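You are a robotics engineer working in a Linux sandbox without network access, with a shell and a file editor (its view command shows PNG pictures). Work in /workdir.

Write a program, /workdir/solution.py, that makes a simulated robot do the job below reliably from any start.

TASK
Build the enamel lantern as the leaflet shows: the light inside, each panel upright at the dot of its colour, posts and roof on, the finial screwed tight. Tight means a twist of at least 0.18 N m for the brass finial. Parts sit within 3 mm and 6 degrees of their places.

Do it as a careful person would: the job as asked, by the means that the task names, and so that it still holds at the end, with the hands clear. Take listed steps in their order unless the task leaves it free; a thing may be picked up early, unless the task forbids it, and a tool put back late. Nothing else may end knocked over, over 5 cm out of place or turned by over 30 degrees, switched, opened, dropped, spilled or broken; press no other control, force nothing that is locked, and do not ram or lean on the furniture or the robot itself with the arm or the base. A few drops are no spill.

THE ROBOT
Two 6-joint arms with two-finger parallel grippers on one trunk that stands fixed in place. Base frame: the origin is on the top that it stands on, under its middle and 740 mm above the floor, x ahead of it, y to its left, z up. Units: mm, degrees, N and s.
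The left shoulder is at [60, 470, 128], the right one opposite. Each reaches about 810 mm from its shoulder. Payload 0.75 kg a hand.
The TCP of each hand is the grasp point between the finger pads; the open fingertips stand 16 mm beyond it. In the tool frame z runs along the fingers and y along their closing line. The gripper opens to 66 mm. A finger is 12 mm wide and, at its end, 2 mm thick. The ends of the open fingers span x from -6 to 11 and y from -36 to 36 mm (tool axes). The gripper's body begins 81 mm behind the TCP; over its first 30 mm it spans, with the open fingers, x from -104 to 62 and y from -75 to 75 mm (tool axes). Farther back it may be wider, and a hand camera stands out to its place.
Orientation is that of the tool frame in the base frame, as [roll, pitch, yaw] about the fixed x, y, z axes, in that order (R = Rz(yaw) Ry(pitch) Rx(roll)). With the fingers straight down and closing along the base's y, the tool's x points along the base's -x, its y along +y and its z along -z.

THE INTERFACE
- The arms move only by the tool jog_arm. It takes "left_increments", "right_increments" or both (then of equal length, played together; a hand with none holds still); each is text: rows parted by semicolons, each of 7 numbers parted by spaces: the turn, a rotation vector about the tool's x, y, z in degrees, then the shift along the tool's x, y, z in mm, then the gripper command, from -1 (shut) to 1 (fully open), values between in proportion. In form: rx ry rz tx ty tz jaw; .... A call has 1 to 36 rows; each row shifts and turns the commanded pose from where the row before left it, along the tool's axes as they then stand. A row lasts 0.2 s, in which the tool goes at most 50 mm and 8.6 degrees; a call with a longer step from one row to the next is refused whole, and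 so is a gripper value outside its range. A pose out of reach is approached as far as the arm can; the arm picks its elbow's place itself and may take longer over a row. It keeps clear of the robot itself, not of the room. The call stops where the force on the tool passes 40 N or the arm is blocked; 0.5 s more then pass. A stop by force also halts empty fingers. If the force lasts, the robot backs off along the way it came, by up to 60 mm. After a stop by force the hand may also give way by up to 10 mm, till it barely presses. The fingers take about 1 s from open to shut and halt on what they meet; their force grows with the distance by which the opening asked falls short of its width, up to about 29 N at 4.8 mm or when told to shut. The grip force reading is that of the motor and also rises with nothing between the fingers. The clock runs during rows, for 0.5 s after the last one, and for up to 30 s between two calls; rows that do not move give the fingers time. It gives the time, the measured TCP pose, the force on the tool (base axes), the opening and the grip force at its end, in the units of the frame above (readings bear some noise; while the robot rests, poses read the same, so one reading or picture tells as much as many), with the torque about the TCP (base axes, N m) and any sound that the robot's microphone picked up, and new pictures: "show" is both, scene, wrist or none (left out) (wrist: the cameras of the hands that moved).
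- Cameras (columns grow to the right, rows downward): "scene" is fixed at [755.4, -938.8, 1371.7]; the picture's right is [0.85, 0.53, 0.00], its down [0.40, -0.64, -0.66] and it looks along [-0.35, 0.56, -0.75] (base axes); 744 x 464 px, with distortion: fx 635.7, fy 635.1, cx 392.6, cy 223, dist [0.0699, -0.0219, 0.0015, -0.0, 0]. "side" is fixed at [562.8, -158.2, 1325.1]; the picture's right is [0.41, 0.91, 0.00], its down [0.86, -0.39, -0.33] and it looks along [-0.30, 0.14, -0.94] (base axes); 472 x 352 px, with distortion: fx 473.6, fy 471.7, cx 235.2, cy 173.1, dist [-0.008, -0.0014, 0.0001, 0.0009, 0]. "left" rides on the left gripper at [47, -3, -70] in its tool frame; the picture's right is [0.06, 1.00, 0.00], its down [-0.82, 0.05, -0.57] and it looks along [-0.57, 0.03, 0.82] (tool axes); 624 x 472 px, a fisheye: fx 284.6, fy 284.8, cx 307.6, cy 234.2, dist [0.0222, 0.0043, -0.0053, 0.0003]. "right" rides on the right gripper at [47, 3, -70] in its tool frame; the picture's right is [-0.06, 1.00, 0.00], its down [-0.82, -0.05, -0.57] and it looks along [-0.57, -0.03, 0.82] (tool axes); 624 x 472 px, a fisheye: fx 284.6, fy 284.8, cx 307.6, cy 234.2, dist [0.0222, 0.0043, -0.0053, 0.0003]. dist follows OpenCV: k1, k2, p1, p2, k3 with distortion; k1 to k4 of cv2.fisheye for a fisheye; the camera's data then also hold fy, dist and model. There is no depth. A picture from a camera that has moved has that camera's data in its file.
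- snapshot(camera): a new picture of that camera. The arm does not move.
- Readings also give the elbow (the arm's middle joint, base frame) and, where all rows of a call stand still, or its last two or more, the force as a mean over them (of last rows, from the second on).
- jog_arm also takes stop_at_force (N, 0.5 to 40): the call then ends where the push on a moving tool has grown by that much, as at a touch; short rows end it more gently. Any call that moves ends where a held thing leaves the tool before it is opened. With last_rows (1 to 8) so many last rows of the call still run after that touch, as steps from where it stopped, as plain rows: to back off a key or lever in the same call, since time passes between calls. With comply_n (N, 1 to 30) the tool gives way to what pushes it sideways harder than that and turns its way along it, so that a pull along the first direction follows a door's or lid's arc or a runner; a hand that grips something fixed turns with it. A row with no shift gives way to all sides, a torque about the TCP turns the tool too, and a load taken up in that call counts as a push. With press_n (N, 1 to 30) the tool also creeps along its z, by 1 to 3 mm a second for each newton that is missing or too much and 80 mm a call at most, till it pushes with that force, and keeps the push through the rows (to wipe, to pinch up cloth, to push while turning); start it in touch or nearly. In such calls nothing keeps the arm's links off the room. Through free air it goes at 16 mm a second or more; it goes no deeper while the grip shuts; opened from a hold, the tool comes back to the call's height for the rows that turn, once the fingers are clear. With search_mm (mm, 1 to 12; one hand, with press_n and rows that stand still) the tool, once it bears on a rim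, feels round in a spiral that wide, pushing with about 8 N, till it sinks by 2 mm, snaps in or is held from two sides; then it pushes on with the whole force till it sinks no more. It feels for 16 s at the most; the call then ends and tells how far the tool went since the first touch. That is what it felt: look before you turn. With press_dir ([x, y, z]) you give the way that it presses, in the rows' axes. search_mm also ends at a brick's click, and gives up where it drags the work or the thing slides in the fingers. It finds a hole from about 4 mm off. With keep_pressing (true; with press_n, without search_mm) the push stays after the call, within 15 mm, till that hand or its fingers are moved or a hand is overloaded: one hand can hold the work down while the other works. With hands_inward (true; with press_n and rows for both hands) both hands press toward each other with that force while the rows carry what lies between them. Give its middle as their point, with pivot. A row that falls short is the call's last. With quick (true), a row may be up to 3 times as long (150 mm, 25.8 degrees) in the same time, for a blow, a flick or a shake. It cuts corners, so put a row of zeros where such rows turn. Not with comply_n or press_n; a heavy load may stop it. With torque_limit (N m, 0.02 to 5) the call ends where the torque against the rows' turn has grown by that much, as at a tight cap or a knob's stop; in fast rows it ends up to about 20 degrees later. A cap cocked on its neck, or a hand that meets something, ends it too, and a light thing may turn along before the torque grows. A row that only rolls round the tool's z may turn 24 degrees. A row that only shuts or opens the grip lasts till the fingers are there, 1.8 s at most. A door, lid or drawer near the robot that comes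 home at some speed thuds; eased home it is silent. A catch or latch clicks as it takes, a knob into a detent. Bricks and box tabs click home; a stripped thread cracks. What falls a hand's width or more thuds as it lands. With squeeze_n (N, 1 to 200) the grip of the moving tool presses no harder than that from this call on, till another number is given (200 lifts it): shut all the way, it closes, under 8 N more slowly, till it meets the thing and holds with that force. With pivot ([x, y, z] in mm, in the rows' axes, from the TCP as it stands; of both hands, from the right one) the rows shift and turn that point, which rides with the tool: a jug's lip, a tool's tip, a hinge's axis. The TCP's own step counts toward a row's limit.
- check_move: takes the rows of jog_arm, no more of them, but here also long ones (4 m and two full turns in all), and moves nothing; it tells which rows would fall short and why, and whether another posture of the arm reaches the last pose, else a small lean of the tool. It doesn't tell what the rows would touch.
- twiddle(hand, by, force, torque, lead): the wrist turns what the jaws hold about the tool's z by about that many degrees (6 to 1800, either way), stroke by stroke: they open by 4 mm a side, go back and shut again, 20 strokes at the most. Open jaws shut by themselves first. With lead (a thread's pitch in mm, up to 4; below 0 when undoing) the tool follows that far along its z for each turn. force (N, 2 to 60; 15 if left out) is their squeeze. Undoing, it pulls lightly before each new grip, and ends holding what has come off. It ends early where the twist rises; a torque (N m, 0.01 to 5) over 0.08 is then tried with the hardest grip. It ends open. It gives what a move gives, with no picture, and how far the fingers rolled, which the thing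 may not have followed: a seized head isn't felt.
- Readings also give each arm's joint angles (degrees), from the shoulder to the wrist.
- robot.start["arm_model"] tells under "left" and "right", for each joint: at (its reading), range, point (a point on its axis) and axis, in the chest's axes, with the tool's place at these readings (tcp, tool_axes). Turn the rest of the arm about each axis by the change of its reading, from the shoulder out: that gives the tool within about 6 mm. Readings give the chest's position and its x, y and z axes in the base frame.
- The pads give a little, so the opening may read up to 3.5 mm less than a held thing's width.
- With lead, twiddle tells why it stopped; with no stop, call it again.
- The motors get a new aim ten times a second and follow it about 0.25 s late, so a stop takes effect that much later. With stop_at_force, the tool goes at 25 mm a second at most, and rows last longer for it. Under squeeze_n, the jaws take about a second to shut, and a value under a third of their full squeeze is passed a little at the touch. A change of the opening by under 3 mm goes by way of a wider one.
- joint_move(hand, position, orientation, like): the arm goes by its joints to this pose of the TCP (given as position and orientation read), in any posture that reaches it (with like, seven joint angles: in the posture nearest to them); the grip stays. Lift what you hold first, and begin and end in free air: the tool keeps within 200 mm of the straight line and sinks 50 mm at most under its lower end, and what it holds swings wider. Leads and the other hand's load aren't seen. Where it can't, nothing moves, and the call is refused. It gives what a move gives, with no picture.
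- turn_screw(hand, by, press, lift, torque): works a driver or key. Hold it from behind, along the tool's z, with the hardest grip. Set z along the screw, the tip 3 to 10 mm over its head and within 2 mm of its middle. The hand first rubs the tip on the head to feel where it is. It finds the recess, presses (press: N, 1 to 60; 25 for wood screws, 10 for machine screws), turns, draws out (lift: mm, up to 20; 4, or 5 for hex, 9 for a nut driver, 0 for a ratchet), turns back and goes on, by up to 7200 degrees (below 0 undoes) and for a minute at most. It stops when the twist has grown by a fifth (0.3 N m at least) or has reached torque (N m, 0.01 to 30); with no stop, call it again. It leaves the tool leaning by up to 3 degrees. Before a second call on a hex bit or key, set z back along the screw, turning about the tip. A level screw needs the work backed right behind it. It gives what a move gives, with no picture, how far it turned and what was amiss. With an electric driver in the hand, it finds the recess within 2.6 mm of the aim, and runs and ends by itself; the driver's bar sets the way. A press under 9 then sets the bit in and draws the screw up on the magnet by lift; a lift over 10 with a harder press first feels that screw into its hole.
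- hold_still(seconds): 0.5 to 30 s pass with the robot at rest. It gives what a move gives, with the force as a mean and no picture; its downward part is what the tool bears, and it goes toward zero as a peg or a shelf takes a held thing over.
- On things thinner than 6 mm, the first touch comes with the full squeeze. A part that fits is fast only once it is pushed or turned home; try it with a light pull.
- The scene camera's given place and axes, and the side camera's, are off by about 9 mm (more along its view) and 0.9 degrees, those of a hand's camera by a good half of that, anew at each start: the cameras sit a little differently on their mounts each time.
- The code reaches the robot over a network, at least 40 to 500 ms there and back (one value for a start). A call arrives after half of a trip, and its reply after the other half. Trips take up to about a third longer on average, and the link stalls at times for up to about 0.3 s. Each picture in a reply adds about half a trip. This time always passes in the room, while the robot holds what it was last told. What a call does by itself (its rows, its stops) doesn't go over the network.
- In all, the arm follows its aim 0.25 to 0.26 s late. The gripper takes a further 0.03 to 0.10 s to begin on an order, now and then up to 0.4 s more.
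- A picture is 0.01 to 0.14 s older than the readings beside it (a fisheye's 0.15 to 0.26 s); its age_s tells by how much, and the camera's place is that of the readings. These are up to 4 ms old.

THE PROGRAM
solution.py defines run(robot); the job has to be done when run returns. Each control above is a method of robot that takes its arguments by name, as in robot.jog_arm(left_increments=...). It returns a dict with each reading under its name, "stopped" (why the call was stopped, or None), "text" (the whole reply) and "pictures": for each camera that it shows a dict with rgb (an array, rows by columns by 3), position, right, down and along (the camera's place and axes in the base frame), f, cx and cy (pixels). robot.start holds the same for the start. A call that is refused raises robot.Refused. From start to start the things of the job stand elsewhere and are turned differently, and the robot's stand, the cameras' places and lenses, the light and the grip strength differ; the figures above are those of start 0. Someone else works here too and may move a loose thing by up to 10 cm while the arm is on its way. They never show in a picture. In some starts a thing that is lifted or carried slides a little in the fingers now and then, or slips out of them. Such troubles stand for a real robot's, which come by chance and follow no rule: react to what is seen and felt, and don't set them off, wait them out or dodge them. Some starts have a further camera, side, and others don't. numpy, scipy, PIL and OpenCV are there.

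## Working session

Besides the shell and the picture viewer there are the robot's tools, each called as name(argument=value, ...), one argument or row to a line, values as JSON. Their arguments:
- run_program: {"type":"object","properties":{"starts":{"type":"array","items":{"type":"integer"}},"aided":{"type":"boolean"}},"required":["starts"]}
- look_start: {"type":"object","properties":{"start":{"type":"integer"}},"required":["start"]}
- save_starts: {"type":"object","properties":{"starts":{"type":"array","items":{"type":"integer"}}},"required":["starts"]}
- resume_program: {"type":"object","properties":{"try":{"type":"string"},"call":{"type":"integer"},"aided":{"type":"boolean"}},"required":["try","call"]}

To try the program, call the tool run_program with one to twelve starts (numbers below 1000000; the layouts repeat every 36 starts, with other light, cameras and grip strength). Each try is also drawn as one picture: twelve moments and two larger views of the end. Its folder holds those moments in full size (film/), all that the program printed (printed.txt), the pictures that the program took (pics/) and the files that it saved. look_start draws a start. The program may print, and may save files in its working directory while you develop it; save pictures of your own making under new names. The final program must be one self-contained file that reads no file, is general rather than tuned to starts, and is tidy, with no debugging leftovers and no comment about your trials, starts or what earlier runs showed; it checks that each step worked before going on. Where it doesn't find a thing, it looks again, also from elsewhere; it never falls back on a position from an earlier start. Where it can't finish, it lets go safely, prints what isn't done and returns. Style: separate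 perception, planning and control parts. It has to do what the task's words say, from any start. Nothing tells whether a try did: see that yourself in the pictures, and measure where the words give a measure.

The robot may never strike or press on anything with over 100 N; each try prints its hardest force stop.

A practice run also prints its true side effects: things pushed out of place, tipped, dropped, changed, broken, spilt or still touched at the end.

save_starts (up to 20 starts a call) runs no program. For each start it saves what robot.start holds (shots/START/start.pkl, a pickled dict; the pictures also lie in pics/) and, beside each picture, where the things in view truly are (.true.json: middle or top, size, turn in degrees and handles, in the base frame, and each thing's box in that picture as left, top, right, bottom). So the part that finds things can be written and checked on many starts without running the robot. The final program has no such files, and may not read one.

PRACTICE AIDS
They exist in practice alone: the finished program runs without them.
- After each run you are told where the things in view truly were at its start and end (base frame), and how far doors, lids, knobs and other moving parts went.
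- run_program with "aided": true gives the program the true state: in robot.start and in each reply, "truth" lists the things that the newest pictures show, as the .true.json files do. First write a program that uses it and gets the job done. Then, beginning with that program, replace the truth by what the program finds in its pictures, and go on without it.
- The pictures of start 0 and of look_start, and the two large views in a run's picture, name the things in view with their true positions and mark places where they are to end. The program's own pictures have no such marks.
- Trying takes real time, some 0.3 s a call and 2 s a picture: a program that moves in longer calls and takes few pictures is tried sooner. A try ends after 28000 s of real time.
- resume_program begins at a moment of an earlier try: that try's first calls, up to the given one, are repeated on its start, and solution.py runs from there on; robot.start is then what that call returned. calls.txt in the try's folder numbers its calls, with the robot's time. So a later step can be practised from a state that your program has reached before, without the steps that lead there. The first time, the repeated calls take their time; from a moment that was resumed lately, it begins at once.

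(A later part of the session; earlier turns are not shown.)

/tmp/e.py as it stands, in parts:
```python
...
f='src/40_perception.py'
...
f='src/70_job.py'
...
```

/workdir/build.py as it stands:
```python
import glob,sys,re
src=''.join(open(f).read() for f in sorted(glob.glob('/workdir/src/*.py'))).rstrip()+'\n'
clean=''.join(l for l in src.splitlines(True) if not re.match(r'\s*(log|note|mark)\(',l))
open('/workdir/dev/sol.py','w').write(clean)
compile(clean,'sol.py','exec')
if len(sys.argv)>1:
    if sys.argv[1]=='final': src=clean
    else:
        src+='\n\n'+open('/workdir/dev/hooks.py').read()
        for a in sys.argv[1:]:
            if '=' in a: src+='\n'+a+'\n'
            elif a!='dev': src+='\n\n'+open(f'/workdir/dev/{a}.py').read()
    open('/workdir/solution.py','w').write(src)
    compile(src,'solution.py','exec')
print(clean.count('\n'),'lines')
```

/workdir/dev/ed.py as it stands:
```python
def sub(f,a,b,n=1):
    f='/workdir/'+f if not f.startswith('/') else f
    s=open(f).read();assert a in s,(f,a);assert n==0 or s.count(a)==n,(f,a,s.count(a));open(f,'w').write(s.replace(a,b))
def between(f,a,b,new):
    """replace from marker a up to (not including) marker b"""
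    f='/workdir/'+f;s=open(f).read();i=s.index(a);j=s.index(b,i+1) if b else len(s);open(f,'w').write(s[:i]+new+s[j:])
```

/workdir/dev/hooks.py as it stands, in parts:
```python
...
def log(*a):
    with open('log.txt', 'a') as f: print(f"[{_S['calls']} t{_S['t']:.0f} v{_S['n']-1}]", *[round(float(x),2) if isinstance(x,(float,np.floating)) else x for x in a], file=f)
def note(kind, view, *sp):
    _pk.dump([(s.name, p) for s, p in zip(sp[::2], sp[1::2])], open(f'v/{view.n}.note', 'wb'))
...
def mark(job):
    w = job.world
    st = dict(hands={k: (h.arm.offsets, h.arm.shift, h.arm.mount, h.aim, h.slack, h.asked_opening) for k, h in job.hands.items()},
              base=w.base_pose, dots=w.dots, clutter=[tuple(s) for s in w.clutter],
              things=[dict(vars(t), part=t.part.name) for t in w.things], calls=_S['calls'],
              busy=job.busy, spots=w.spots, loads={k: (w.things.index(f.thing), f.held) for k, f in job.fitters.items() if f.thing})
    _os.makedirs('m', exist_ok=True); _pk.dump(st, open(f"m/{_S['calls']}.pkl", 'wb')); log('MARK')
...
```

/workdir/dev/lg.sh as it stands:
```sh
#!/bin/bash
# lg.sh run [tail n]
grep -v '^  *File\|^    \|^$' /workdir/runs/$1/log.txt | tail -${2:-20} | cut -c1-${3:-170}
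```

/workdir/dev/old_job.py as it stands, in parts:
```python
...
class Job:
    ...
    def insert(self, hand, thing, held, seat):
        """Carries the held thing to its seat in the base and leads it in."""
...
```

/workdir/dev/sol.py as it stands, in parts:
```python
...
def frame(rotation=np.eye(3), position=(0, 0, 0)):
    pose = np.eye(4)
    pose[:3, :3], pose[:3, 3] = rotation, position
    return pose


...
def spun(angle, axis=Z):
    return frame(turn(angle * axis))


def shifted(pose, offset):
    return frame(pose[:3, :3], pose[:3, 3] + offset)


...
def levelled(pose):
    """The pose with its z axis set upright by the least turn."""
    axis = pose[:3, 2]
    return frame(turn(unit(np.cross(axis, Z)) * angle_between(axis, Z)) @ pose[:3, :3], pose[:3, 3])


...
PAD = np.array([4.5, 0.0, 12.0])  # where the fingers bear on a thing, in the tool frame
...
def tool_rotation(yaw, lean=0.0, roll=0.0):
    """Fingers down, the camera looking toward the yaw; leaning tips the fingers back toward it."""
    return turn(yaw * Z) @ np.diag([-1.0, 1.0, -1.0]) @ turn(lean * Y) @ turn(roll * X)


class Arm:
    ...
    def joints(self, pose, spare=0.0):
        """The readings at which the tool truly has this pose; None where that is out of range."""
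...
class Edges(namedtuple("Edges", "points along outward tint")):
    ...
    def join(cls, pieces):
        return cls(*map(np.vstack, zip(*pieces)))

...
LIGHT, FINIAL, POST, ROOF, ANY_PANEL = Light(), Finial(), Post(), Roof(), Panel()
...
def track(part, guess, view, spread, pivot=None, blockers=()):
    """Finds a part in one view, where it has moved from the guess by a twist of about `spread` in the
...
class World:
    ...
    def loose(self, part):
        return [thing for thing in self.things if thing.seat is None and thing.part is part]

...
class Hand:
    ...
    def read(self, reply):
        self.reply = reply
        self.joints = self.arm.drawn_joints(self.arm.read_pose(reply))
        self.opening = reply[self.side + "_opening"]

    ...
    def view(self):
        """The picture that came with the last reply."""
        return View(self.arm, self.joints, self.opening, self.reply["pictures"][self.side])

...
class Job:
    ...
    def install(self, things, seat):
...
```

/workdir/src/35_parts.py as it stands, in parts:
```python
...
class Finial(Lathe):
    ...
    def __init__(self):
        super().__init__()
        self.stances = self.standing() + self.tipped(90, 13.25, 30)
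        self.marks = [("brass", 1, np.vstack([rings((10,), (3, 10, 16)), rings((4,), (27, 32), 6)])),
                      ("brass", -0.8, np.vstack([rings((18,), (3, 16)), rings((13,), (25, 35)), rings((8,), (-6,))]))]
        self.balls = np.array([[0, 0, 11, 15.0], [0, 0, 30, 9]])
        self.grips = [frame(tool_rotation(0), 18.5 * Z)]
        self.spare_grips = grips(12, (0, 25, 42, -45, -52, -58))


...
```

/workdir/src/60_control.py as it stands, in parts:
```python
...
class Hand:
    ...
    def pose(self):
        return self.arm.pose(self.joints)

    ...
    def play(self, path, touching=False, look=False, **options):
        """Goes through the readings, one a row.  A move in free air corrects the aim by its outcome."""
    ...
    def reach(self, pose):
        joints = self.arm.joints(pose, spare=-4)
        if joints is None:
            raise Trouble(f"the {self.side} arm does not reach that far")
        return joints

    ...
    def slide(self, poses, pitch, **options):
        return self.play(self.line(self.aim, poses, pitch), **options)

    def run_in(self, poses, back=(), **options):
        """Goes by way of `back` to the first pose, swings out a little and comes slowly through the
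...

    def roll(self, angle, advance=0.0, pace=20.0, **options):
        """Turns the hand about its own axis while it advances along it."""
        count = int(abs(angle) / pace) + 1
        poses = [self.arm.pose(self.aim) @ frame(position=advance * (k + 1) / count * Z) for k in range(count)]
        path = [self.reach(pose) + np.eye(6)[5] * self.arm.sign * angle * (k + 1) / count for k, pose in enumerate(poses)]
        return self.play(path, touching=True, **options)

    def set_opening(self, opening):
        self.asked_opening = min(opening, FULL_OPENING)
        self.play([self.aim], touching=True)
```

```bash
cd /workdir/dev; ./lg.sh 024_start6 70 260; tail -5 ../runs/024_start6/replies.txt | cut -c1-400
```

```text
[286 t0 v-1] MARK
[287 t1137 v-1] LEANS {10: 0, 260: 1, 310: 0, 200: -6, 80: 1}
[289 t1148 v0] pick finial 0.68 0.68 [-0.14 -0.24 -0.    0.52  3.79  0.22]
[290 t1152 v0]   at grasp [-0.16  0.22 -0.05  1.42  0.22  0.11]
[292 t1156 v1]   held 25.5 0.33 0.6 [-0.96 -0.05 17.54] [ 0.57 -0.09  0.44]
[292 t1156 v1]  insert finial [70.53 26.16 60.1  -1.32 94.8  -3.29] 0.36
[293 t1161 v2]   held 25.5 0.39 0.76 [-1.3  -0.12 17.95] [-0.12  0.07 -0.4 ]
[293 t1161 v2]   base 0.89 161.27 [-0.13 -0.16 -4.04  0.13 -1.72 -0.12]
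[293 t1161 v2]    seen [ 2.33 -2.72 43.74]
[294 t1167 v3]   held 25.5 0.33 0.61 [-1.27 -0.11 18.03] [-0.12 -0.01 -0.08]
[294 t1167 v3]   base 0.89 113.22 [ 0.04  0.19 -0.04  0.01  0.22 -0.3 ]
[294 t1167 v3]    seen [-2.1   1.19 16.88]
[295 t1173 v4]   held 25.5 0.31 0.66 [-1.24 -0.11 17.95] [ 0.03 -0.01  0.07]
[295 t1173 v4]   base 0.86 112.5 [ 0.06 -0.11  0.04 -0.15 -0.07  0.2 ]
[295 t1173 v4]    seen [-0.9   0.04 18.58]
[296 t1180 v5]   held 25.5 0.39 0.6 [-1.37 -0.12 18.04] [-0.14  0.04 -0.08]
[296 t1180 v5]   base 0.86 111.87 [-0.09  0.09  0.03  0.12  0.2  -0.01]
[296 t1180 v5]    seen [ 1.67  0.3  15.59]
[297 t1186 v6]   held 25.5 0.3 0.64 [-1.31 -0.12 17.97] [ 0.05 -0.02  0.06]
[297 t1186 v6]   base 0.86 110.66 [ 0.03 -0.09 -0.05  0.01 -0.15  0.06]
[297 t1186 v6]    seen [-1.54  0.88 17.75]
[298 t1192 v7]   held 25.5 0.33 0.66 [-1.31 -0.1  17.93] [-0.07 -0.01  0.04]
[298 t1192 v7]   base 0.86 111.33 [-0.02  0.01  0.02 -0.12  0.03  0.04]
[298 t1192 v7]    seen [ 0.6   0.13 17.08]
[299 t1194 v7]    tried [-0.6   0.13  8.41] [4.3, -11.6, 5.5]
[300 t1196 v8] touch [-0.6   0.09  8.41] -7 25.5 [3.1, -10.8, 4.5] [0.1, 0.18, -0.06] None (array([-1.17, -0.14, 17.61]), np.float64(0.55), [([222.0, 13.0, 94.0], -10.0, 0), ([222.0, 13.0, 202.0], 167.0, 0)])
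[301 t1199 v8] LEANS {10: 0, 260: -6, 310: 0, 200: -6, 80: 1}
[301 t1199 v8] STOPPED stopped in row 7 (left hand): the held thing left the tool; the commanded pose is now the measured one
[301 t1199 v8] TROUBLE the left arm stopped: stopped in row 7 (left hand): the held thing left the tool; the commanded pose is now the measured one
[301 t1199 v8] END real 264 cpu 3
297 jog_arm 30.3 {'show': 'wrist'} t: 1186.1 | left_position: [223.6, 18.3, 209.0] | left_orientation: [178.9, -1.8, 102.1] | left_force: [3.5, -12.0, 2.0] | left_mean force: [4.53, -12.94, 3.19] | left_ft_torque: [0.09, -0.02, -0.06] | left_opening: 25.5 | left_grasp_force: 32.5 | left_joint angles: [70.6, 26.9, 0.0, 55.4, -1.3, 99.3, -7.5] | left_elbow: [123.3, 291.0, 369.0] | right_position: [2
298 jog_arm 33.7 {'show': 'wrist'} t: 1192.5 | left_position: [225.7, 19.3, 208.3] | left_orientation: [179.0, -1.6, 102.6] | left_force: [4.5, -12.3, 3.0] | left_mean force: [4.8, -12.76, 3.18] | left_ft_torque: [0.12, -0.05, 0.01] | left_opening: 25.5 | left_grasp_force: 33.1 | left_joint angles: [70.3, 26.7, 0.0, 55.9, -1.2, 98.9, -7.3] | left_elbow: [123.8, 290.5, 367.6] | right_position: [290
299 jog_arm 15.7 {} t: 1194.4 | left_position: [224.8, 18.6, 199.6] | left_orientation: [178.9, -1.3, 102.4] | left_force: [4.3, -11.6, 5.5] | left_ft_torque: [0.12, 0.13, -0.07] | left_opening: 25.5 | left_grasp_force: 32.3 | left_joint angles: [70.5, 26.2, 0.0, 58.4, -1.3, 96.6, -7.3] | left_elbow: [122.4, 296.5, 372.8] | right_position: [290.0, -429.0, 255.5] | right_orientation: [176.6, 2.3, -
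300 jog_arm 19.6 {'show': 'wrist'} t: 1196.3 | left_position: [224.8, 18.6, 199.6] | left_orientation: [178.8, -1.2, 102.4] | left_force: [3.1, -10.8, 4.5] | left_mean force: [3.57, -11.1, 4.51] | left_ft_torque: [0.1, 0.18, -0.06] | left_opening: 25.5 | left_grasp_force: 33.3 | left_joint angles: [70.5, 26.1, 0.0, 58.4, -1.3, 96.5, -7.3] | left_elbow: [122.4, 296.5, 372.8] | right_position: [290.
301 jog_arm 20.2 {'quick': True} t: 1198.6 | left_position: [208.2, 16.0, 200.6] | left_orientation: [178.8, -0.2, 173.1] | left_force: [-2.7, 5.1, -2.1] | left_ft_torque: [-0.02, -0.01, 0.08] | left_opening: 0.1 | left_grasp_force: 19.3 | left_joint angles: [72.1, 25.5, 0.0, 59.3, -0.3, 96.4, 65.1] | left_elbow: [115.4, 295.8, 376.3] | right_position: [290.0, -429.0, 255.5] | right_orientation: [
```

```bash
cd /workdir; cat > dev/x4.py <<'E'
def resumed(job):
    w, L = job.world, job.hands['left']; f = job.fitters['left']
    FINIAL.grips = [frame(tool_rotation(0), (1.0, 0, 17.5))]
    job.install(w.loose(FINIAL), frame(position=(ROOF.SEAT + ROOF.height) * Z))
    mark(job)
    def rep(k, look=True):
        if look:
            v = L.view()
            s = track(FINIAL, v.tool @ f.held, v, (1, 1, 0.2, 2, 2, 3), v.tool @ frame(position=PAD)); note('x', v, FINIAL, s.pose)
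        log(k, (inv(w.base_pose) @ L.pose)[:3, 3], round(L.joints[5]), L.opening, L.reply['left_force'], L.reply['left_ft_torque'], L.reply.get('heard'), L.reply['stopped'], *(((inv(v.tool) @ s.pose)[:3, 3], s.outline, [(*t['centre'], t['yaw'], t['tilt']) for t in L.reply['truth'] if 'finial' in t['name'] or 'base' in t['name']]) if look else ''))
    def rows(rz, n, jaw=-1, tz=0, **k):
        L.read(L.robot.jog_arm(left_increments=';'.join([f'0 0 {rz} 0 0 {tz} {jaw}'] * n + [f'0 0 0 0 0 0 {jaw}'] * 2), show='wrist', **k))
    rows(0, 1); rep('touch')
    for k in range(4):
        rows(8, 4); rep('on')
    rows(0, 1, 0); rep('open')
    rows(-20, 6, 0); rep('back')
    rows(-20, 6, 0); rep('back')
E
python3 build.py x4 "RESUME='020_start6:286'"
```

```text
1887 lines
```

resume_program(
  try="020_start6",
  call=286,
  aided=true,
)

```text
start 6: the program ran to its end; ended at 1132 s after 0 calls; force stops 0; side effects: none; picture: runs/025_start6/film.png
truly, at the start (base frame, mm): lantern base middle [222.0, 13.0, 94.0], turned -10.0 degrees; blue crane panel middle [200.0, -280.0, 67.0], turned 90.0 degrees; teal pine panel middle [125.0, -190.0, 67.0], turned 90.0 degrees; yellow blossom panel middle [50.0, -280.0, 67.0], turned 90.0 degrees; blue crane panel middle [50.0, -190.0, 67.0], turned 90.0 degrees; teal pine panel middle [200.0, -190.0, 67.0], turned 90.0 degrees; yellow blossom panel middle [125.0, -280.0, 67.0], turned 90.0 degrees; red lantern post middle [95.0, 195.0, 63.0], turned 90.0 degrees; red lantern post middle [95.0, 255.0, 63.0], turned 90.0 degrees; red lantern post middle [95.0, 315.0, 63.0], turned 90.0 degrees; red lantern post middle [40.0, 195.0, 63.0], turned 90.0 degrees; red lantern post middle [40.0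, 255.0, 63.0], turned 90.0 degrees; red lantern post middle [40.0, 315.0, 63.0], turned 90.0 degrees; cream ring light middle [246.0, -259.0, 29.0], turned 144.0 degrees; green lantern roof middle [220.0, 255.0, 34.0], turned 90.0 degrees; brass finial middle [327.0, -126.0, 20.0], turned 134.0 degrees
truly, at the end (base frame, mm): lantern base middle [222.0, 13.0, 94.0], turned -10.0 degrees; blue crane panel middle [276.0, 32.0, 75.0], turned 110.0 degrees; teal pine panel middle [212.0, -44.0, 75.0], turned 170.0 degrees; yellow blossom panel middle [265.0, -24.0, 75.0], turned 50.0 degrees; blue crane panel middle [174.0, -5.0, 75.0], turned 110.0 degrees; teal pine panel middle [231.0, 70.0, 75.0], turned 170.0 degrees; red lantern post middle [274.0, -113.0, 8.0], turned -61.0 degrees; red lantern post middle [180.0, -37.0, 83.0], turned 35.0 degrees; red lantern post middle [158.0, 24.0, 83.0], turned 171.0 degrees; red lantern post middle [286.0, 2.0, 83.0], turned 171.0 degrees; red lantern post middle [199.0, 74.0, 83.0], turned -40.0 degrees; green lantern roof middle [222.0, 14.0, 152.0], turned -135.0 degrees; brass finial middle [92.0, -86.0, 20.0], turned 150.0 degrees; panel rack board middle [165.0, -235.0, 12.0], turned 90.0 degrees; lantern leaflet middle [-212.0, 9.0, 133.0], turned 92.0 degrees; post peg board middle [160.0, 255.0, 13.0], turned 90.0 degrees
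```

```bash
cd /workdir/dev; ./lg.sh 025_start6 70 260
```

```text
[286 t0 v-1] MARK
[286 t0 v-1] TROUBLE the finial cannot be brought to its place
[286 t0 v-1] END real 5 cpu 1
```

```bash
cd /workdir; sed -i 's/(1.0, 0, 17.5)/(2.0, 0, 18.5)/' dev/x4.py; python3 build.py x4 "RESUME='020_start6:286'"
```

```text
1887 lines
```

resume_program(
  try="020_start6",
  call=286,
  aided=true,
)

```text
start 6: the program ran to its end; ended at 1193 s after 18 calls; force stops 0; side effects: none; picture: runs/026_start6/film.png
truly, at the start (base frame, mm): lantern base middle [222.0, 13.0, 94.0], turned -10.0 degrees; blue crane panel middle [200.0, -280.0, 67.0], turned 90.0 degrees; teal pine panel middle [125.0, -190.0, 67.0], turned 90.0 degrees; yellow blossom panel middle [50.0, -280.0, 67.0], turned 90.0 degrees; blue crane panel middle [50.0, -190.0, 67.0], turned 90.0 degrees; teal pine panel middle [200.0, -190.0, 67.0], turned 90.0 degrees; yellow blossom panel middle [125.0, -280.0, 67.0], turned 90.0 degrees; red lantern post middle [95.0, 195.0, 63.0], turned 90.0 degrees; red lantern post middle [95.0, 255.0, 63.0], turned 90.0 degrees; red lantern post middle [95.0, 315.0, 63.0], turned 90.0 degrees; red lantern post middle [40.0, 195.0, 63.0], turned 90.0 degrees; red lantern post middle [40.0, 255.0, 63.0], turned 90.0 degrees; red lantern post middle [40.0, 315.0, 63.0], turned 90.0 degrees; cream ring light middle [246.0, -259.0, 29.0], turned 144.0 degrees; green lantern roof middle [220.0, 255.0, 34.0], turned 90.0 degrees; brass finial middle [327.0, -126.0, 20.0], turned 134.0 degrees
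truly, at the end (base frame, mm): lantern base middle [222.0, 13.0, 94.0], turned -10.0 degrees; teal pine panel middle [212.0, -44.0, 75.0], turned 170.0 degrees; yellow blossom panel middle [265.0, -24.0, 75.0], turned 50.0 degrees; red lantern post middle [274.0, -113.0, 8.0], turned -61.0 degrees; red lantern post middle [181.0, -37.0, 83.0], turned 36.0 degrees; red lantern post middle [287.0, 2.0, 83.0], turned 171.0 degrees; green lantern roof middle [223.0, 14.0, 152.0], turned -135.0 degrees; brass finial middle [222.0, 13.0, 202.0], turned 38.0 degrees; post peg board middle [160.0, 255.0, 13.0], turned 90.0 degrees; panel rack board middle [165.0, -235.0, 12.0], turned 90.0 degrees; lantern leaflet middle [-212.0, 9.0, 133.0], turned 92.0 degrees
```

```bash
cd /workdir/dev; ./lg.sh 026_start6 70 260
```

```text
[286 t0 v-1] MARK
[287 t1137 v-1] LEANS {10: 0, 260: 1, 310: 0, 200: -6, 80: 1}
[289 t1148 v0] pick finial 0.7 0.7 [ 0.12 -0.57 -0.01  0.48  3.79 -0.08]
[290 t1153 v0]   at grasp [-0.    0.08 -0.03 -0.34  0.09  0.31]
[292 t1157 v1]   held 25.9 0.33 0.65 [ 2.89  0.09 17.43] [0.25 0.04 0.57]
[292 t1157 v1]  insert finial [70.57 27.33 58.23 -1.37 95.71 -3.28] 0.19
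[293 t1162 v2]   held 25.9 0.37 0.87 [ 2.73  0.03 17.55] [-0.3   0.17 -0.12]
[293 t1162 v2]   base 0.87 162.95 [ 0.01 -0.05 -4.1  -0.03 -1.36 -0.24]
[293 t1162 v2]    seen [ 2.79 -3.34 44.15]
[294 t1168 v3]   held 25.9 0.35 0.65 [ 2.77  0.01 17.53] [-0.19  0.1   0.02]
[294 t1168 v3]   base 0.86 106.88 [-0.06  0.    0.13  0.02 -0.37 -0.16]
[294 t1168 v3]    seen [-2.67  2.06 16.84]
[295 t1174 v4]   held 25.9 0.34 0.67 [ 2.73  0.02 17.45] [-0.13  0.07  0.07]
[295 t1174 v4]   base 0.88 110.89 [-0.06  0.1  -0.09  0.11  0.17  0.21]
[295 t1174 v4]    seen [ 0.18 -0.48 17.7 ]
[296 t1176 v4]    tried [-0.89  0.04  8.92] [4.0, -11.6, 4.7]
[296 t1176 v4] MARK
[297 t1177 v5] touch [ -2.28  -2.3  200.07] -7 25.9 [5.2, -10.7, 3.7] [0.15, -0.08, -0.03] None None [ 3.   -0.04 17.27] 0.57 [(222.0, 13.0, 94.0, -10.0, 0), (222.0, 13.0, 202.0, 165.0, 0)]
[298 t1180 v6] on [ -2.86  -1.45 199.91] -39 25.9 [3.3, -12.4, 4.8] [0.13, 0.24, 0.1] None None [ 2.98 -0.03 17.32] 0.65 [(222.0, 13.0, 94.0, -10.0, 0), (222.0, 13.0, 202.0, 134.0, 0)]
[299 t1182 v7] on [ -3.07  -0.52 199.99] -71 25.9 [0.9, -3.4, -1.9] [-0.05, 0.09, 0.1] None None [ 2.97 -0.02 17.43] 0.59 [(222.0, 13.0, 94.0, -10.0, 0), (222.0, 13.0, 202.0, 102.0, 0)]
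[300 t1184 v8] on [ -2.72  -0.03 199.88] -103 25.9 [2.1, -6.1, 2.8] [0.03, -0.02, 0.1] None None [ 3.13 -0.01 17.3 ] 0.54 [(222.0, 13.0, 94.0, -10.0, 0), (222.0, 13.0, 202.0, 70.0, 0)]
[301 t1186 v9] on [ -2.01   0.53 199.76] -135 25.9 [0.4, -2.2, 0.4] [0.02, -0.01, 0.15] None None [ 3.19 -0.02 17.19] 0.49 [(222.0, 13.0, 94.0, -10.0, 0), (222.0, 13.0, 202.0, 38.0, 0)]
[302 t1188 v10] open [ -2.29  -0.17 200.08] -135 33.0 [-0.3, -1.1, 0.4] [0.09, 0.02, 0.1] None None [ 2.36 -0.82 17.23] 0.58 [(222.0, 13.0, 94.0, -10.0, 0), (222.0, 13.0, 202.0, 38.0, 0)]
[303 t1190 v11] back [ -2.15  -0.59 200.69] -15 33.0 [2.1, -5.0, 1.5] [0.09, 0.01, -0.08] None None [ 0.07  0.94 18.44] 0.72 [(222.0, 13.0, 94.0, -10.0, 0), (222.0, 13.0, 202.0, 38.0, 0)]
[304 t1193 v12] back [ -2.08  -0.81 200.49] 105 33.0 [1.1, -3.7, 0.3] [0.06, 0.07, -0.09] None None [ 0.54  0.29 17.81] 0.59 [(222.0, 13.0, 94.0, -10.0, 0), (222.0, 13.0, 202.0, 38.0, 0)]
[304 t1193 v12] END real 158 cpu 3
```

```bash
cd /workdir; python3 - <<'E'
import sys; sys.path.insert(0,'dev')
from ed import *
between('src/60_control.py','    def roll(self','    def set_opening','''    def roll(self, angle, pace, about=np.zeros(3), advance=0.0, **options):
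        """Turns the hand about a line along its fingers through a point in the tool frame."""
        start = self.arm.pose(self.aim) @ frame(position=about)
        path = [self.reach(start @ spun(part * angle) @ frame(position=part * advance * Z - about))
                for part in np.linspace(0, 1, int(abs(angle) / pace) + 2)[1:]]
        return self.play(path, **options)

''')
sub('src/35_parts.py','self.grips = [frame(tool_rotation(0), 18.5 * Z)]','self.grips = [frame(tool_rotation(0), (2.5, 0, 20))]')
E
cat > dev/x4.py <<'E'
def resumed(job):
    w, L = job.world, job.hands['left']; f = job.fitters['left']
    job.install(w.loose(FINIAL), frame(position=(ROOF.SEAT + ROOF.height) * Z))
    th = f.thing; s = L.arm.sign
    def rep(k, v=None):
        log(k, (inv(w.base_pose) @ L.pose)[:3, 3], round(L.joints[5]), L.opening, L.reply['left_force'], L.reply['left_ft_torque'], L.reply.get('heard'), *([(*t['centre'], t['yaw'], t['tilt']) for t in L.reply['truth'] if 'finial' in t['name'] or 'base' in t['name']] if v else ''))
    def see(v):
        g = inv(v.tool) @ th.pose if f.thing is None else f.held
        t = track(FINIAL, v.tool @ g, v, (0.2, 0.2, 0.2, 1.5, 1.5, 1), v.tool @ frame(position=PAD)); note('x', v, FINIAL, t.pose)
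        th.pose = t.pose; h = inv(v.tool) @ t.pose
        log('     see', h[:3, 3], t.outline, (inv(w.base_pose) @ t.pose)[:3, 3])
        return h
    for k in range(12):
        try:
            v = L.roll(160 - s * L.aim[5], 8, f.held[:3, 3], 1.0, touching=True, look=True, torque_limit=0.2); rep('on', v); f.held = see(v)
        except Trouble as e:
            rep('stop'); mark(job); break
        L.set_opening(46); f.thing = None
        v = L.roll(-160 - s * L.aim[5], 20, look=True); rep('back', v)
        for j in range(4):
            h = see(v)
            if norm((h[:3, 3] - (2.5, 0, 20)) / (1.5, 1.2, 1.5)) < 1: break
            goal = levelled(L.pose @ spun(180, X)) @ spun(180, X); goal[:3, 3] = th.pose[:3, 3] - goal[:3, :3] @ (2.5, 0, 20)
            v = L.run_in([shifted(goal, 12 * Z), goal], look=True)
        L.set_opening(0); f.thing = th; f.held = h; h[1, 3] = 0
    v = L.play([L.aim], touching=True, look=True); rep('rest', v); see(v)
    for k in range(8):
        if s * L.aim[5] > 165: break
        v = L.roll(3, 1, f.held[:3, 3], touching=True, look=True); rep('more', v)
        if abs(L.reply['left_ft_torque'][2]) > 0.5: break
    L.set_opening(46); rep('open')
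    v = L.slide([shifted(L.pose, 30 * Z)], 5, look=True); rep('up', v)
E
python3 build.py x4 "RESUME='020_start6:286'"
```

```text
1887 lines
```

resume_program(
  try="020_start6",
  call=286,
  aided=true,
)

```text
start 6: the program ran to its end; ended at 1402 s after 69 calls; force stops 0; side effects: none; picture: runs/027_start6/film.png
truly, at the start (base frame, mm): lantern base middle [222.0, 13.0, 94.0], turned -10.0 degrees; blue crane panel middle [200.0, -280.0, 67.0], turned 90.0 degrees; teal pine panel middle [125.0, -190.0, 67.0], turned 90.0 degrees; yellow blossom panel middle [50.0, -280.0, 67.0], turned 90.0 degrees; blue crane panel middle [50.0, -190.0, 67.0], turned 90.0 degrees; teal pine panel middle [200.0, -190.0, 67.0], turned 90.0 degrees; yellow blossom panel middle [125.0, -280.0, 67.0], turned 90.0 degrees; red lantern post middle [95.0, 195.0, 63.0], turned 90.0 degrees; red lantern post middle [95.0, 255.0, 63.0], turned 90.0 degrees; red lantern post middle [95.0, 315.0, 63.0], turned 90.0 degrees; red lantern post middle [40.0, 195.0, 63.0], turned 90.0 degrees; red lantern post middle [40.0, 255.0, 63.0], turned 90.0 degrees; red lantern post middle [40.0, 315.0, 63.0], turned 90.0 degrees; cream ring light middle [246.0, -259.0, 29.0], turned 144.0 degrees; green lantern roof middle [220.0, 255.0, 34.0], turned 90.0 degrees; brass finial middle [327.0, -126.0, 20.0], turned 134.0 degrees
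truly, at the end (base frame, mm): lantern base middle [222.0, 13.0, 94.0], turned -10.0 degrees; blue crane panel middle [276.0, 32.0, 75.0], turned 110.0 degrees; teal pine panel middle [211.0, -43.0, 75.0], turned 170.0 degrees; yellow blossom panel middle [265.0, -24.0, 75.0], turned 50.0 degrees; red lantern post middle [274.0, -113.0, 8.0], turned -61.0 degrees; red lantern post middle [180.0, -37.0, 83.0], turned 35.0 degrees; red lantern post middle [286.0, 1.0, 83.0], turned 171.0 degrees; green lantern roof middle [221.0, 13.0, 151.0], turned -135.0 degrees; brass finial middle [222.0, 13.0, 194.0], turned 153.0 degrees; panel rack board middle [165.0, -235.0, 12.0], turned 90.0 degrees; post peg board middle [160.0, 255.0, 13.0], turned 90.0 degrees
```

```bash
cd /workdir/dev; ./lg.sh 027_start6 100 200
```

```text
[286 t0 v-1] MARK
[287 t1137 v-1] LEANS {10: 0, 260: 1, 310: 0, 200: -6, 80: 1}
[289 t1148 v0] pick finial 0.68 0.69 [-0.03 -0.08  0.01  0.47  3.36  0.02]
[290 t1152 v0]   at grasp [ 0.25  0.28  0.08  0.68 -0.83 -0.04]
[292 t1156 v1]   held 26.1 0.33 0.65 [ 2.63  0.01 19.17] [ 0.5  -0.23  0.58]
[292 t1156 v1]  insert finial [70.47 27.3  57.94 -1.17 96.02 -3.47] 0.19
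[293 t1162 v2]   held 26.1 0.38 0.89 [ 2.41 -0.02 19.46] [-0.26  0.05 -0.29]
[293 t1162 v2]   base 0.84 165.28 [ 0.04 -0.17 -4.04  0.25 -1.56  0.04]
[293 t1162 v2]    seen [ 3.15 -3.87 44.3 ]
[294 t1168 v3]   held 26.1 0.41 0.67 [ 2.54  0.01 19.36] [-0.12 -0.01  0.09]
[294 t1168 v3]   base 0.83 108.77 [-0.06  0.16 -0.04 -0.41 -0.04 -0.15]
[294 t1168 v3]    seen [-3.09  2.06 17.54]
[295 t1174 v4]   held 26.1 0.35 0.71 [ 2.4   0.02 19.46] [-0.11  0.04 -0.1 ]
[295 t1174 v4]   base 0.86 111.37 [-0.04 -0.03  0.05  0.22 -0.07 -0.07]
[295 t1174 v4]    seen [ 0.19  0.29 16.61]
[296 t1176 v4]    tried [-1.03  0.01  8.94] [4.7, -11.9, 3.6]
[297 t1183 v5] on [ -0.95   0.97 201.39] -160 26.1 [3.0, -14.1, 4.8] [0.22, -0.14, 0.08] None (222.0, 13.0, 94.0, -10.0, 0) (222.0, 13.0, 201.0, 13.0, 0)
[297 t1183 v5]      see [ 2.44  0.28 19.15] 0.52 [ -1.68  -1.68 182.27]
[299 t1189 v6] back [  5.14   1.62 199.19] 160 46.2 [0.0, -1.3, -1.7] [-0.08, 0.01, -0.07] None (222.0, 13.0, 94.0, -10.0, 0) (222.0, 13.0, 201.0, 13.0, 0)
[299 t1189 v6]      see [ 7.36  3.22 16.97] 0.63 [ -2.27  -1.69 182.26]
[300 t1194 v7]      see [ 0.51 -4.01 19.61] 0.64 [ -2.3   -1.35 182.26]
[301 t1199 v8]      see [ 1.73  0.35 19.98] 0.6 [ -2.16  -1.23 182.04]
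[304 t1212 v9] on [ -1.29   0.5  200.83] -160 25.5 [2.8, -12.5, 2.5] [0.19, -0.02, 0.07] None (222.0, 13.0, 94.0, -10.0, 0) (222.0, 13.0, 200.0, 58.0, 0)
[304 t1212 v9]      see [ 2.41  0.19 19.76] 0.55 [ -1.49  -1.89 181.07]
[306 t1218 v10] back [ -0.44  -0.07 201.87] 160 46.2 [3.3, -7.4, 1.9] [0.05, 0.04, -0.08] None (222.0, 13.0, 94.0, -10.0, 0) (222.0, 13.0, 200.0, 58.0, 0)
[306 t1218 v10]      see [ 2.18  0.19 20.84] 0.61 [ -2.07  -1.61 181.04]
[309 t1232 v11] on [ -1.44   2.49 200.81] -160 25.6 [1.0, -6.2, 0.7] [0.18, -0.06, 0.13] None (222.0, 13.0, 94.0, -10.0, 0) (222.0, 13.0, 199.0, 98.0, 0)
[309 t1232 v11]      see [ 4.19 -0.15 20.76] 0.55 [ -1.35  -1.62 180.03]
[311 t1239 v12] back [  1.47  -0.16 201.46] 160 45.5 [1.9, -5.7, -0.2] [-0.1, 0.01, -0.12] None (222.0, 13.0, 94.0, -10.0, 0) (222.0, 13.0, 199.0, 98.0, 0)
[311 t1239 v12]      see [ 3.48  1.52 21.17] 0.59 [ -1.95  -1.77 180.28]
[312 t1243 v13]      see [ 0.7  -3.33 19.65] 0.62 [ -1.97  -1.69 180.37]
[313 t1248 v14]      see [ 2.04  0.12 19.84] 0.59 [ -2.13  -1.4  180.46]
[316 t1261 v15] on [ -1.02   0.05 198.8 ] -160 26.1 [2.8, -12.7, 3.6] [0.23, -0.1, 0.12] None (222.0, 13.0, 94.0, -10.0, 0) (222.0, 13.0, 198.0, 137.0, 0)
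[316 t1261 v15]      see [ 2.14 -0.06 19.6 ] 0.55 [ -1.14  -2.17 179.21]
[318 t1267 v16] back [  1.11   0.17 199.42] 160 45.9 [1.0, -2.5, -0.8] [-0.07, -0.06, -0.08] None (222.0, 13.0, 94.0, -10.0, 0) (222.0, 13.0, 198.0, 137.0, 0)
[318 t1267 v16]      see [ 3.45  1.25 20.08] 0.66 [ -2.3   -1.59 179.36]
[319 t1272 v17]      see [ 0.83 -3.02 20.42] 0.6 [ -2.03  -1.36 179.12]
[320 t1276 v18]      see [ 3.39  0.99 20.12] 0.62 [ -2.12  -1.43 179.1 ]
[321 t1281 v19]      see [ 2.34  0.15 20.13] 0.6 [ -2.05  -1.67 179.14]
[324 t1294 v20] on [ -1.17   0.62 197.16] -160 25.7 [3.2, -13.1, 2.4] [0.24, -0.11, 0.1] None (222.0, 13.0, 94.0, -10.0, 0) (222.0, 13.0, 197.0, 176.0, 0)
[324 t1294 v20]      see [ 2.41  0.03 19.33] 0.57 [ -1.29  -1.84 177.83]
[326 t1300 v21] back [  1.6    0.67 198.47] 160 45.4 [1.0, -1.3, -2.0] [0.0, -0.02, -0.08] None (222.0, 13.0, 94.0, -10.0, 0) (222.0, 13.0, 197.0, 176.0, 0)
[326 t1300 v21]      see [ 3.98  1.11 20.63] 0.66 [ -1.91  -1.59 177.85]
[327 t1304 v22]      see [ 1.29 -2.3  19.73] 0.59 [ -2.05  -1.45 177.74]
[328 t1309 v23]      see [ 2.04 -0.23 19.95] 0.66 [ -2.02  -1.5  178.01]
[331 t1322 v24] on [ -1.23   0.12 196.84] -160 26.1 [2.2, -9.7, 0.3] [0.15, -0.19, 0.12] None (222.0, 13.0, 94.0, -10.0, 0) (222.0, 13.0, 196.0, -145.0, 0)
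[331 t1322 v24]      see [ 2.19 -0.14 19.8 ] 0.59 [ -1.13  -2.04 177.04]
[333 t1328 v25] back [  1.11   0.02 197.97] 160 45.8 [3.3, -7.5, 1.4] [0.1, -0.01, -0.07] None (222.0, 13.0, 94.0, -10.0, 0) (222.0, 13.0, 196.0, -145.0, 0)
[333 t1328 v25]      see [ 3.44  1.23 20.9 ] 0.63 [ -2.15  -1.62 177.07]
[334 t1333 v26]      see [ 1.06 -2.68 19.5 ] 0.6 [ -2.1   -1.41 176.94]
[335 t1337 v27]      see [ 2.55  0.29 20.03] 0.63 [ -1.91  -1.52 176.92]
[338 t1351 v28] on [ -1.1    1.1  195.55] -160 26.2 [1.0, -5.9, 0.1] [0.16, -0.18, 0.12] None (222.0, 13.0, 94.0, -10.0, 0) (222.0, 13.0, 195.0, -105.0, 0)
[338 t1351 v28]      see [ 3.02 -0.02 19.68] 0.58 [ -1.18  -1.94 175.87]
[340 t1357 v29] back [  2.09   0.15 196.27] 160 46.2 [0.9, -4.9, 0.5] [-0.04, -0.07, -0.07] None (222.0, 13.0, 94.0, -10.0, 0) (222.0, 13.0, 195.0, -105.0, 0)
[340 t1357 v29]      see [ 3.77  1.77 20.67] 0.6 [ -1.76  -1.45 175.6 ]
[341 t1362 v30]      see [ 0.9  -2.91 19.5 ] 0.6 [ -2.13  -1.42 175.75]
[342 t1366 v31]      see [ 2.85  0.28 20.48] 0.57 [ -2.03  -1.74 175.87]
[344 t1374 v31] STOPPED stopped in row 14 (left hand): the torque grew by the amount asked; the commanded pose is now the measured one
[344 t1374 v31] stop [  2.13  -5.25 196.19] 59 25.8 [2.7, -5.4, 3.9] [-0.15, -0.03, -0.24] None
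[344 t1374 v31] MARK
[345 t1376 v32] rest [  2.2   -5.18 196.19] 60 25.8 [3.3, -4.2, 2.5] [0.2, -0.01, -0.15] None (222.0, 13.0, 94.0, -10.0, 0) (222.0, 13.0, 194.0, 174.0, 0)
[345 t1376 v32]      see [ 6.77  0.01 20.51] 0.53 [ -1.97   0.27 175.71]
[346 t1379 v33] more [  2.06  -5.33 196.1 ] 58 25.8 [0.1, -1.8, 3.4] [0.14, 0.11, 0.24] None (222.0, 13.0, 94.0, -10.0, 0) (222.0, 13.0, 194.0, 172.0, 0)
[347 t1382 v34] more [  1.84  -5.54 196.1 ] 54 25.8 [-2.0, 4.1, -0.4] [0.02, -0.02, 0.25] None (222.0, 13.0, 94.0, -10.0, 0) (222.0, 13.0, 194.0, 169.0, 0)
[348 t1384 v35] more [  1.77  -5.61 195.91] 51 25.8 [0.2, 1.2, 4.4] [0.07, 0.0, 0.25] None (222.0, 13.0, 94.0, -10.0, 0) (222.0, 13.0, 194.0, 166.0, 0)
[349 t1387 v36] more [  1.49  -5.75 195.81] 49 25.9 [-1.4, 1.8, 3.9] [0.14, 0.0, 0.24] None (222.0, 13.0, 94.0, -10.0, 0) (222.0, 13.0, 194.0, 163.0, 0)
[350 t1390 v37] more [  1.    -6.1  195.82] 45 25.9 [1.8, -5.1, 7.1] [0.2, 0.02, 0.21] None (222.0, 13.0, 94.0, -10.0, 0) (222.0, 13.0, 194.0, 160.0, 0)
[351 t1392 v38] more [  0.78  -6.17 195.82] 43 25.9 [1.0, 0.1, 4.6] [-0.07, 0.06, 0.26] None (222.0, 13.0, 94.0, -10.0, 0) (222.0, 13.0, 194.0, 158.0, 0)
[352 t1395 v39] more [  0.64  -6.46 195.83] 39 25.9 [2.4, -5.1, 7.7] [0.04, 0.11, 0.27] None (222.0, 13.0, 94.0, -10.0, 0) (222.0, 13.0, 194.0, 155.0, 0)
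[353 t1397 v40] more [  0.43  -6.53 195.84] 37 25.9 [-1.9, 5.7, 0.3] [-0.14, -0.05, 0.3] None (222.0, 13.0, 94.0, -10.0, 0) (222.0, 13.0, 194.0, 153.0, 0)
[354 t1399 v40] open [ -0.21  -6.45 195.14] 36 45.9 [1.6, -3.9, 2.9] [0.1, -0.01, 0.09] None
[355 t1402 v41] up [ -1.08  -4.87 221.91] 36 45.9 [-3.8, 11.5, -5.0] [-0.08, 0.01, -0.11] None (222.0, 13.0, 94.0, -10.0, 0) (222.0, 13.0, 194.0, 153.0, 0)
[355 t1402 v41] END real 936 cpu 7
```

```bash
cd /workdir; ls runs | tail -3; cat > dev/x5.py <<'E'
def resumed(job):
    w, L = job.world, job.hands['left']; f = job.fitters['left']
    th = f.thing; s = L.arm.sign
    def rep(k, v=None):
        log(k, (inv(w.base_pose) @ L.pose)[:3, 3], round(L.joints[5]), L.opening, L.reply['left_grasp_force'], L.reply.get('left_mean force'), L.reply['left_ft_torque'], L.reply.get('heard'), *([(*t['centre'], t['yaw']) for t in L.reply['truth'] if any(n in t['name'] for n in ('finial', 'base', 'roof'))] if v else ''))
    def see(v):
        t = track(FINIAL, th.pose, v, (0.2, 0.2, 0.2, 2, 2, 1), v.tool @ frame(position=PAD)); note('x', v, FINIAL, t.pose)
        th.pose = t.pose; h = inv(v.tool) @ t.pose
        log('     see', h[:3, 3], t.outline, (inv(w.base_pose) @ t.pose)[:3, 3])
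        return h
    def regrip():
        L.set_opening(46); f.thing = None
        v = L.roll(-160 - s * L.aim[5], 20, look=True); rep('back', v)
        for j in range(4):
            h = see(v)
            if norm((h[:3, 3] - (3.5, 0, 20)) / (1.2, 1.0, 1.5)) < 1: break
            goal = levelled(L.pose @ spun(180, X)) @ spun(180, X); goal[:3, 3] = th.pose[:3, 3] - goal[:3, :3] @ (3.5, 0, 20)
            v = L.run_in([shifted(goal, 12 * Z), goal], look=True)
        L.set_opening(0); f.thing = th; f.held = h; h[1, 3] = 0
    regrip()
    for k in range(14):
        v = L.roll(8, 2, f.held[:3, 3], touching=True, look=True); rep('more', v); f.held = see(v)
        if abs(L.reply['left_ft_torque'][2]) > 0.6 or abs(f.held[0, 3] - 4) > 3.5: break
    regrip()
    L.read(L.robot.twiddle(hand='left', by=60, force=30, torque=0.35, lead=1.25)); rep('twiddle'); L.aim = L.joints; L.asked_opening = 46
    v = L.slide([shifted(L.pose, 30 * Z)], 5, look=True); rep('up', v)
E
python3 build.py x5 "RESUME='027_start6:344'"
```

```text
025_start6
026_start6
027_start6
1887 lines
```

resume_program(
  try="027_start6",
  call=344,
  aided=true,
)

```text
start 6: the program ran to its end; ended at 1457 s after 24 calls; force stops 0; side effects: none; picture: runs/028_start6/film.png
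truly, at the start (base frame, mm): lantern base middle [222.0, 13.0, 94.0], turned -10.0 degrees; blue crane panel middle [200.0, -280.0, 67.0], turned 90.0 degrees; teal pine panel middle [125.0, -190.0, 67.0], turned 90.0 degrees; yellow blossom panel middle [50.0, -280.0, 67.0], turned 90.0 degrees; blue crane panel middle [50.0, -190.0, 67.0], turned 90.0 degrees; teal pine panel middle [200.0, -190.0, 67.0], turned 90.0 degrees; yellow blossom panel middle [125.0, -280.0, 67.0], turned 90.0 degrees; red lantern post middle [95.0, 195.0, 63.0], turned 90.0 degrees; red lantern post middle [95.0, 255.0, 63.0], turned 90.0 degrees; red lantern post middle [95.0, 315.0, 63.0], turned 90.0 degrees; red lantern post middle [40.0, 195.0, 63.0], turned 90.0 degrees; red lantern post middle [40.0, 255.0, 63.0], turned 90.0 degrees; red lantern post middle [40.0, 315.0, 63.0], turned 90.0 degrees; cream ring light middle [246.0, -259.0, 29.0], turned 144.0 degrees; green lantern roof middle [220.0, 255.0, 34.0], turned 90.0 degrees; brass finial middle [327.0, -126.0, 20.0], turned 134.0 degrees
truly, at the end (base frame, mm): lantern base middle [222.0, 13.0, 94.0], turned -11.0 degrees; blue crane panel middle [275.0, 32.0, 75.0], turned 109.0 degrees; teal pine panel middle [210.0, -43.0, 75.0], turned 169.0 degrees; yellow blossom panel middle [264.0, -24.0, 75.0], turned 49.0 degrees; red lantern post middle [274.0, -113.0, 8.0], turned -61.0 degrees; red lantern post middle [179.0, -36.0, 82.0], turned 35.0 degrees; red lantern post middle [285.0, 1.0, 82.0], turned 171.0 degrees; green lantern roof middle [221.0, 13.0, 151.0], turned -135.0 degrees; brass finial middle [222.0, 13.0, 194.0], turned 131.0 degrees; post peg board middle [160.0, 255.0, 13.0], turned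 90.0 degrees; panel rack board middle [165.0, -235.0, 12.0], turned 90.0 degrees; lantern leaflet middle [-212.0, 9.0, 133.0], turned 92.0 degrees
```

```bash
cd /workdir/dev; r=$(ls ../runs | tail -1); ./lg.sh $r 100 230; grep twiddle ../runs/$r/replies.txt | sed 's/right_[^|]*|//g' | cut -c1-900
```

```text
[345 t1375 v-1] LEANS {10: 0, 250: 0, 310: 0, 200: -6, 80: 1}
[346 t1378 v0] back [  2.05  -4.9  195.79] 163 45.5 0.0 [1.64, -4.21, 1.6] [0.07, 0.07, -0.08] None (222.0, 13.0, 94.0, -10.0) (221.0, 13.0, 152.0, -134.0) (222.0, 13.0, 195.0, 176.0)
[346 t1378 v0]      see [-0.02  4.91 20.52] 0.61 [ -1.77  -1.68 175.3 ]
[347 t1382 v1]      see [ 2.46 -2.23 19.85] 0.6 [ -1.75  -1.55 175.51]
[348 t1387 v2]      see [ 3.92  1.05 19.81] 0.64 [ -1.52  -1.66 175.31]
[349 t1391 v3]      see [ 3.1   0.12 20.4 ] 0.63 [ -1.77  -1.45 175.59]
[351 t1396 v4] more [  0.17   1.23 195.18] 155 25.9 32.5 [-1.3, 2.66, -0.81] [-0.13, 0.09, 0.25] None (222.0, 13.0, 94.0, -10.0) (221.0, 14.0, 152.0, -135.0) (222.0, 13.0, 194.0, 168.0)
[351 t1396 v4]      see [ 3.36  0.12 19.46] 0.54 [ -2.4   -1.1  175.73]
[352 t1399 v5] more [  0.31   1.09 195.18] 147 25.9 32.3 [-4.41, 8.67, -1.39] [-0.24, -0.15, 0.29] None (221.0, 13.0, 94.0, -10.0) (221.0, 13.0, 151.0, -135.0) (221.0, 13.0, 194.0, 160.0)
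[352 t1399 v5]      see [ 3.42  0.05 19.52] 0.55 [ -2.56  -0.93 175.67]
[353 t1402 v6] more [  0.53   0.73 195.26] 139 25.9 33.3 [-5.36, 9.88, 0.29] [-0.05, -0.19, 0.29] None (221.0, 13.0, 94.0, -10.0) (221.0, 13.0, 151.0, -135.0) (222.0, 13.0, 194.0, 152.0)
[353 t1402 v6]      see [ 3.45 -0.01 19.65] 0.52 [ -2.55  -0.79 175.61]
[354 t1405 v7] more [  0.75   0.5  195.07] 131 26.0 32.9 [-5.6, 9.0, 0.02] [-0.18, -0.05, 0.36] None (222.0, 13.0, 94.0, -10.0) (221.0, 13.0, 151.0, -135.0) (222.0, 13.0, 194.0, 146.0)
[354 t1405 v7]      see [ 3.7  -0.09 19.71] 0.52 [ -2.76  -0.71 175.36]
[355 t1408 v8] more [  1.96   0.42 195.38] 123 26.0 32.7 [-4.36, 6.03, 0.07] [-0.09, -0.12, 0.27] None (222.0, 13.0, 94.0, -10.0) (221.0, 13.0, 151.0, -135.0) (222.0, 13.0, 194.0, 145.0)
[355 t1408 v8]      see [ 4.55 -0.1  19.77] 0.56 [ -2.57  -0.39 175.62]
[356 t1411 v9] more [  1.32  -0.21 195.36] 115 25.7 32.6 [-1.91, -0.57, 4.63] [0.1, 0.24, 0.14] None (222.0, 13.0, 94.0, -10.0) (221.0, 13.0, 151.0, -135.0) (222.0, 13.0, 194.0, 145.0)
[356 t1411 v9]      see [ 3.88 -0.1  19.83] 0.49 [ -2.58  -0.36 175.53]
[357 t1414 v10] more [  2.46  -0.65 195.06] 107 25.5 33.2 [-3.85, 6.07, -0.2] [-0.1, -0.16, 0.21] None (222.0, 13.0, 94.0, -10.0) (221.0, 13.0, 151.0, -135.0) (222.0, 13.0, 194.0, 145.0)
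[357 t1414 v10]      see [ 4.98 -0.11 19.71] 0.52 [ -2.54  -0.12 175.36]
[358 t1417 v11] more [  2.6   -1.37 195.19] 99 25.5 32.7 [-4.64, 7.27, 0.12] [-0.06, -0.09, 0.38] None (222.0, 13.0, 94.0, -10.0) (221.0, 13.0, 151.0, -135.0) (222.0, 13.0, 194.0, 140.0)
[358 t1417 v11]      see [ 5.39 -0.12 19.68] 0.55 [ -2.77  -0.13 175.54]
[359 t1420 v12] more [  2.54  -2.   195.17] 92 25.6 32.6 [-2.94, 2.56, 2.06] [0.19, 0.06, 0.48] None (222.0, 13.0, 94.0, -10.0) (221.0, 13.0, 151.0, -135.0) (222.0, 13.0, 194.0, 134.0)
[359 t1420 v12]      see [ 5.44 -0.09 19.63] 0.6 [ -2.63   0.01 175.57]
[360 t1423 v13] more [  3.11  -2.86 195.15] 83 25.8 33.4 [-0.95, -1.46, 5.68] [0.23, 0.05, 0.35] None (222.0, 13.0, 94.0, -11.0) (221.0, 13.0, 151.0, -135.0) (222.0, 13.0, 194.0, 131.0)
[360 t1423 v13]      see [ 6.16 -0.15 19.74] 0.59 [ -2.33   0.22 175.43]
[361 t1426 v14] more [  3.89  -4.49 194.96] 75 26.3 32.4 [-4.62, 10.11, -0.13] [-0.19, -0.02, 0.34] None (222.0, 13.0, 94.0, -11.0) (221.0, 13.0, 151.0, -135.0) (222.0, 13.0, 194.0, 131.0)
[361 t1426 v14]      see [ 7.76 -0.09 19.51] 0.63 [ -2.32   0.27 175.48]
[363 t1430 v15] back [  3.82  -5.7  194.07] 160 46.1 0.0 [-1.96, 4.55, -1.2] [-0.06, -0.06, -0.09] None (222.0, 13.0, 94.0, -11.0) (221.0, 13.0, 151.0, -135.0) (222.0, 13.0, 194.0, 131.0)
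[363 t1430 v15]      see [ 0.63  7.43 18.84] 0.64 [ -2.1   -1.14 175.23]
[364 t1434 v16]      see [ 2.35 -3.36 20.95] 0.64 [ -2.34  -0.93 175.32]
[365 t1439 v17]      see [ 3.68 -0.61 20.12] 0.65 [ -2.12  -0.98 175.25]
[367 t1454 v17] STOPPED the twist at the wrist rose to the torque asked for
[367 t1454 v17] twiddle [  2.86   0.36 195.26] 124 39.2 0.1 [0.61, -0.36, 0.73] [0.05, 0.09, -0.07] None
[368 t1457 v18] up [  1.77   0.01 218.18] 124 45.5 0.1 [-3.97, 11.3, -4.63] [-0.07, -0.08, 0.03] None (222.0, 13.0, 94.0, -11.0) (221.0, 13.0, 151.0, -135.0) (222.0, 13.0, 194.0, 131.0)
[368 t1457 v18] END real 704 cpu 3
367 twiddle 35.5 {'hand': 'left', 'by': 60, 'force': 30, 'torque': 0.35, 'lead': 1.25} t: 1454.1 | left_position: [227.3, 20.1, 194.8] | left_orientation: [-179.9, 2.0, -126.5] | left_force: [0.7, -0.2, 0.2] | left_mean force: [0.61, -0.36, 0.73] | left_ft_torque: [0.05, 0.09, -0.07] | left_opening: 39.2 | left_grasp_force: 0.1 | left_joint angles: [70.3, 25.8, 0.0, 59.9, -1.7, 95.2, 123.6] | left_elbow: [125.6, 297.3, 370.2] |          chest position: [0.1, -0.2, 127.9] | chest axes: [[1.0, 0.0, 0.0], [0.0, 1.0, 0.0], [0.0, 0.0, 1.0]] | fingers rolled: 11.0 | strokes: 2 | stopped: the twist at the wrist rose to the torque asked for
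```

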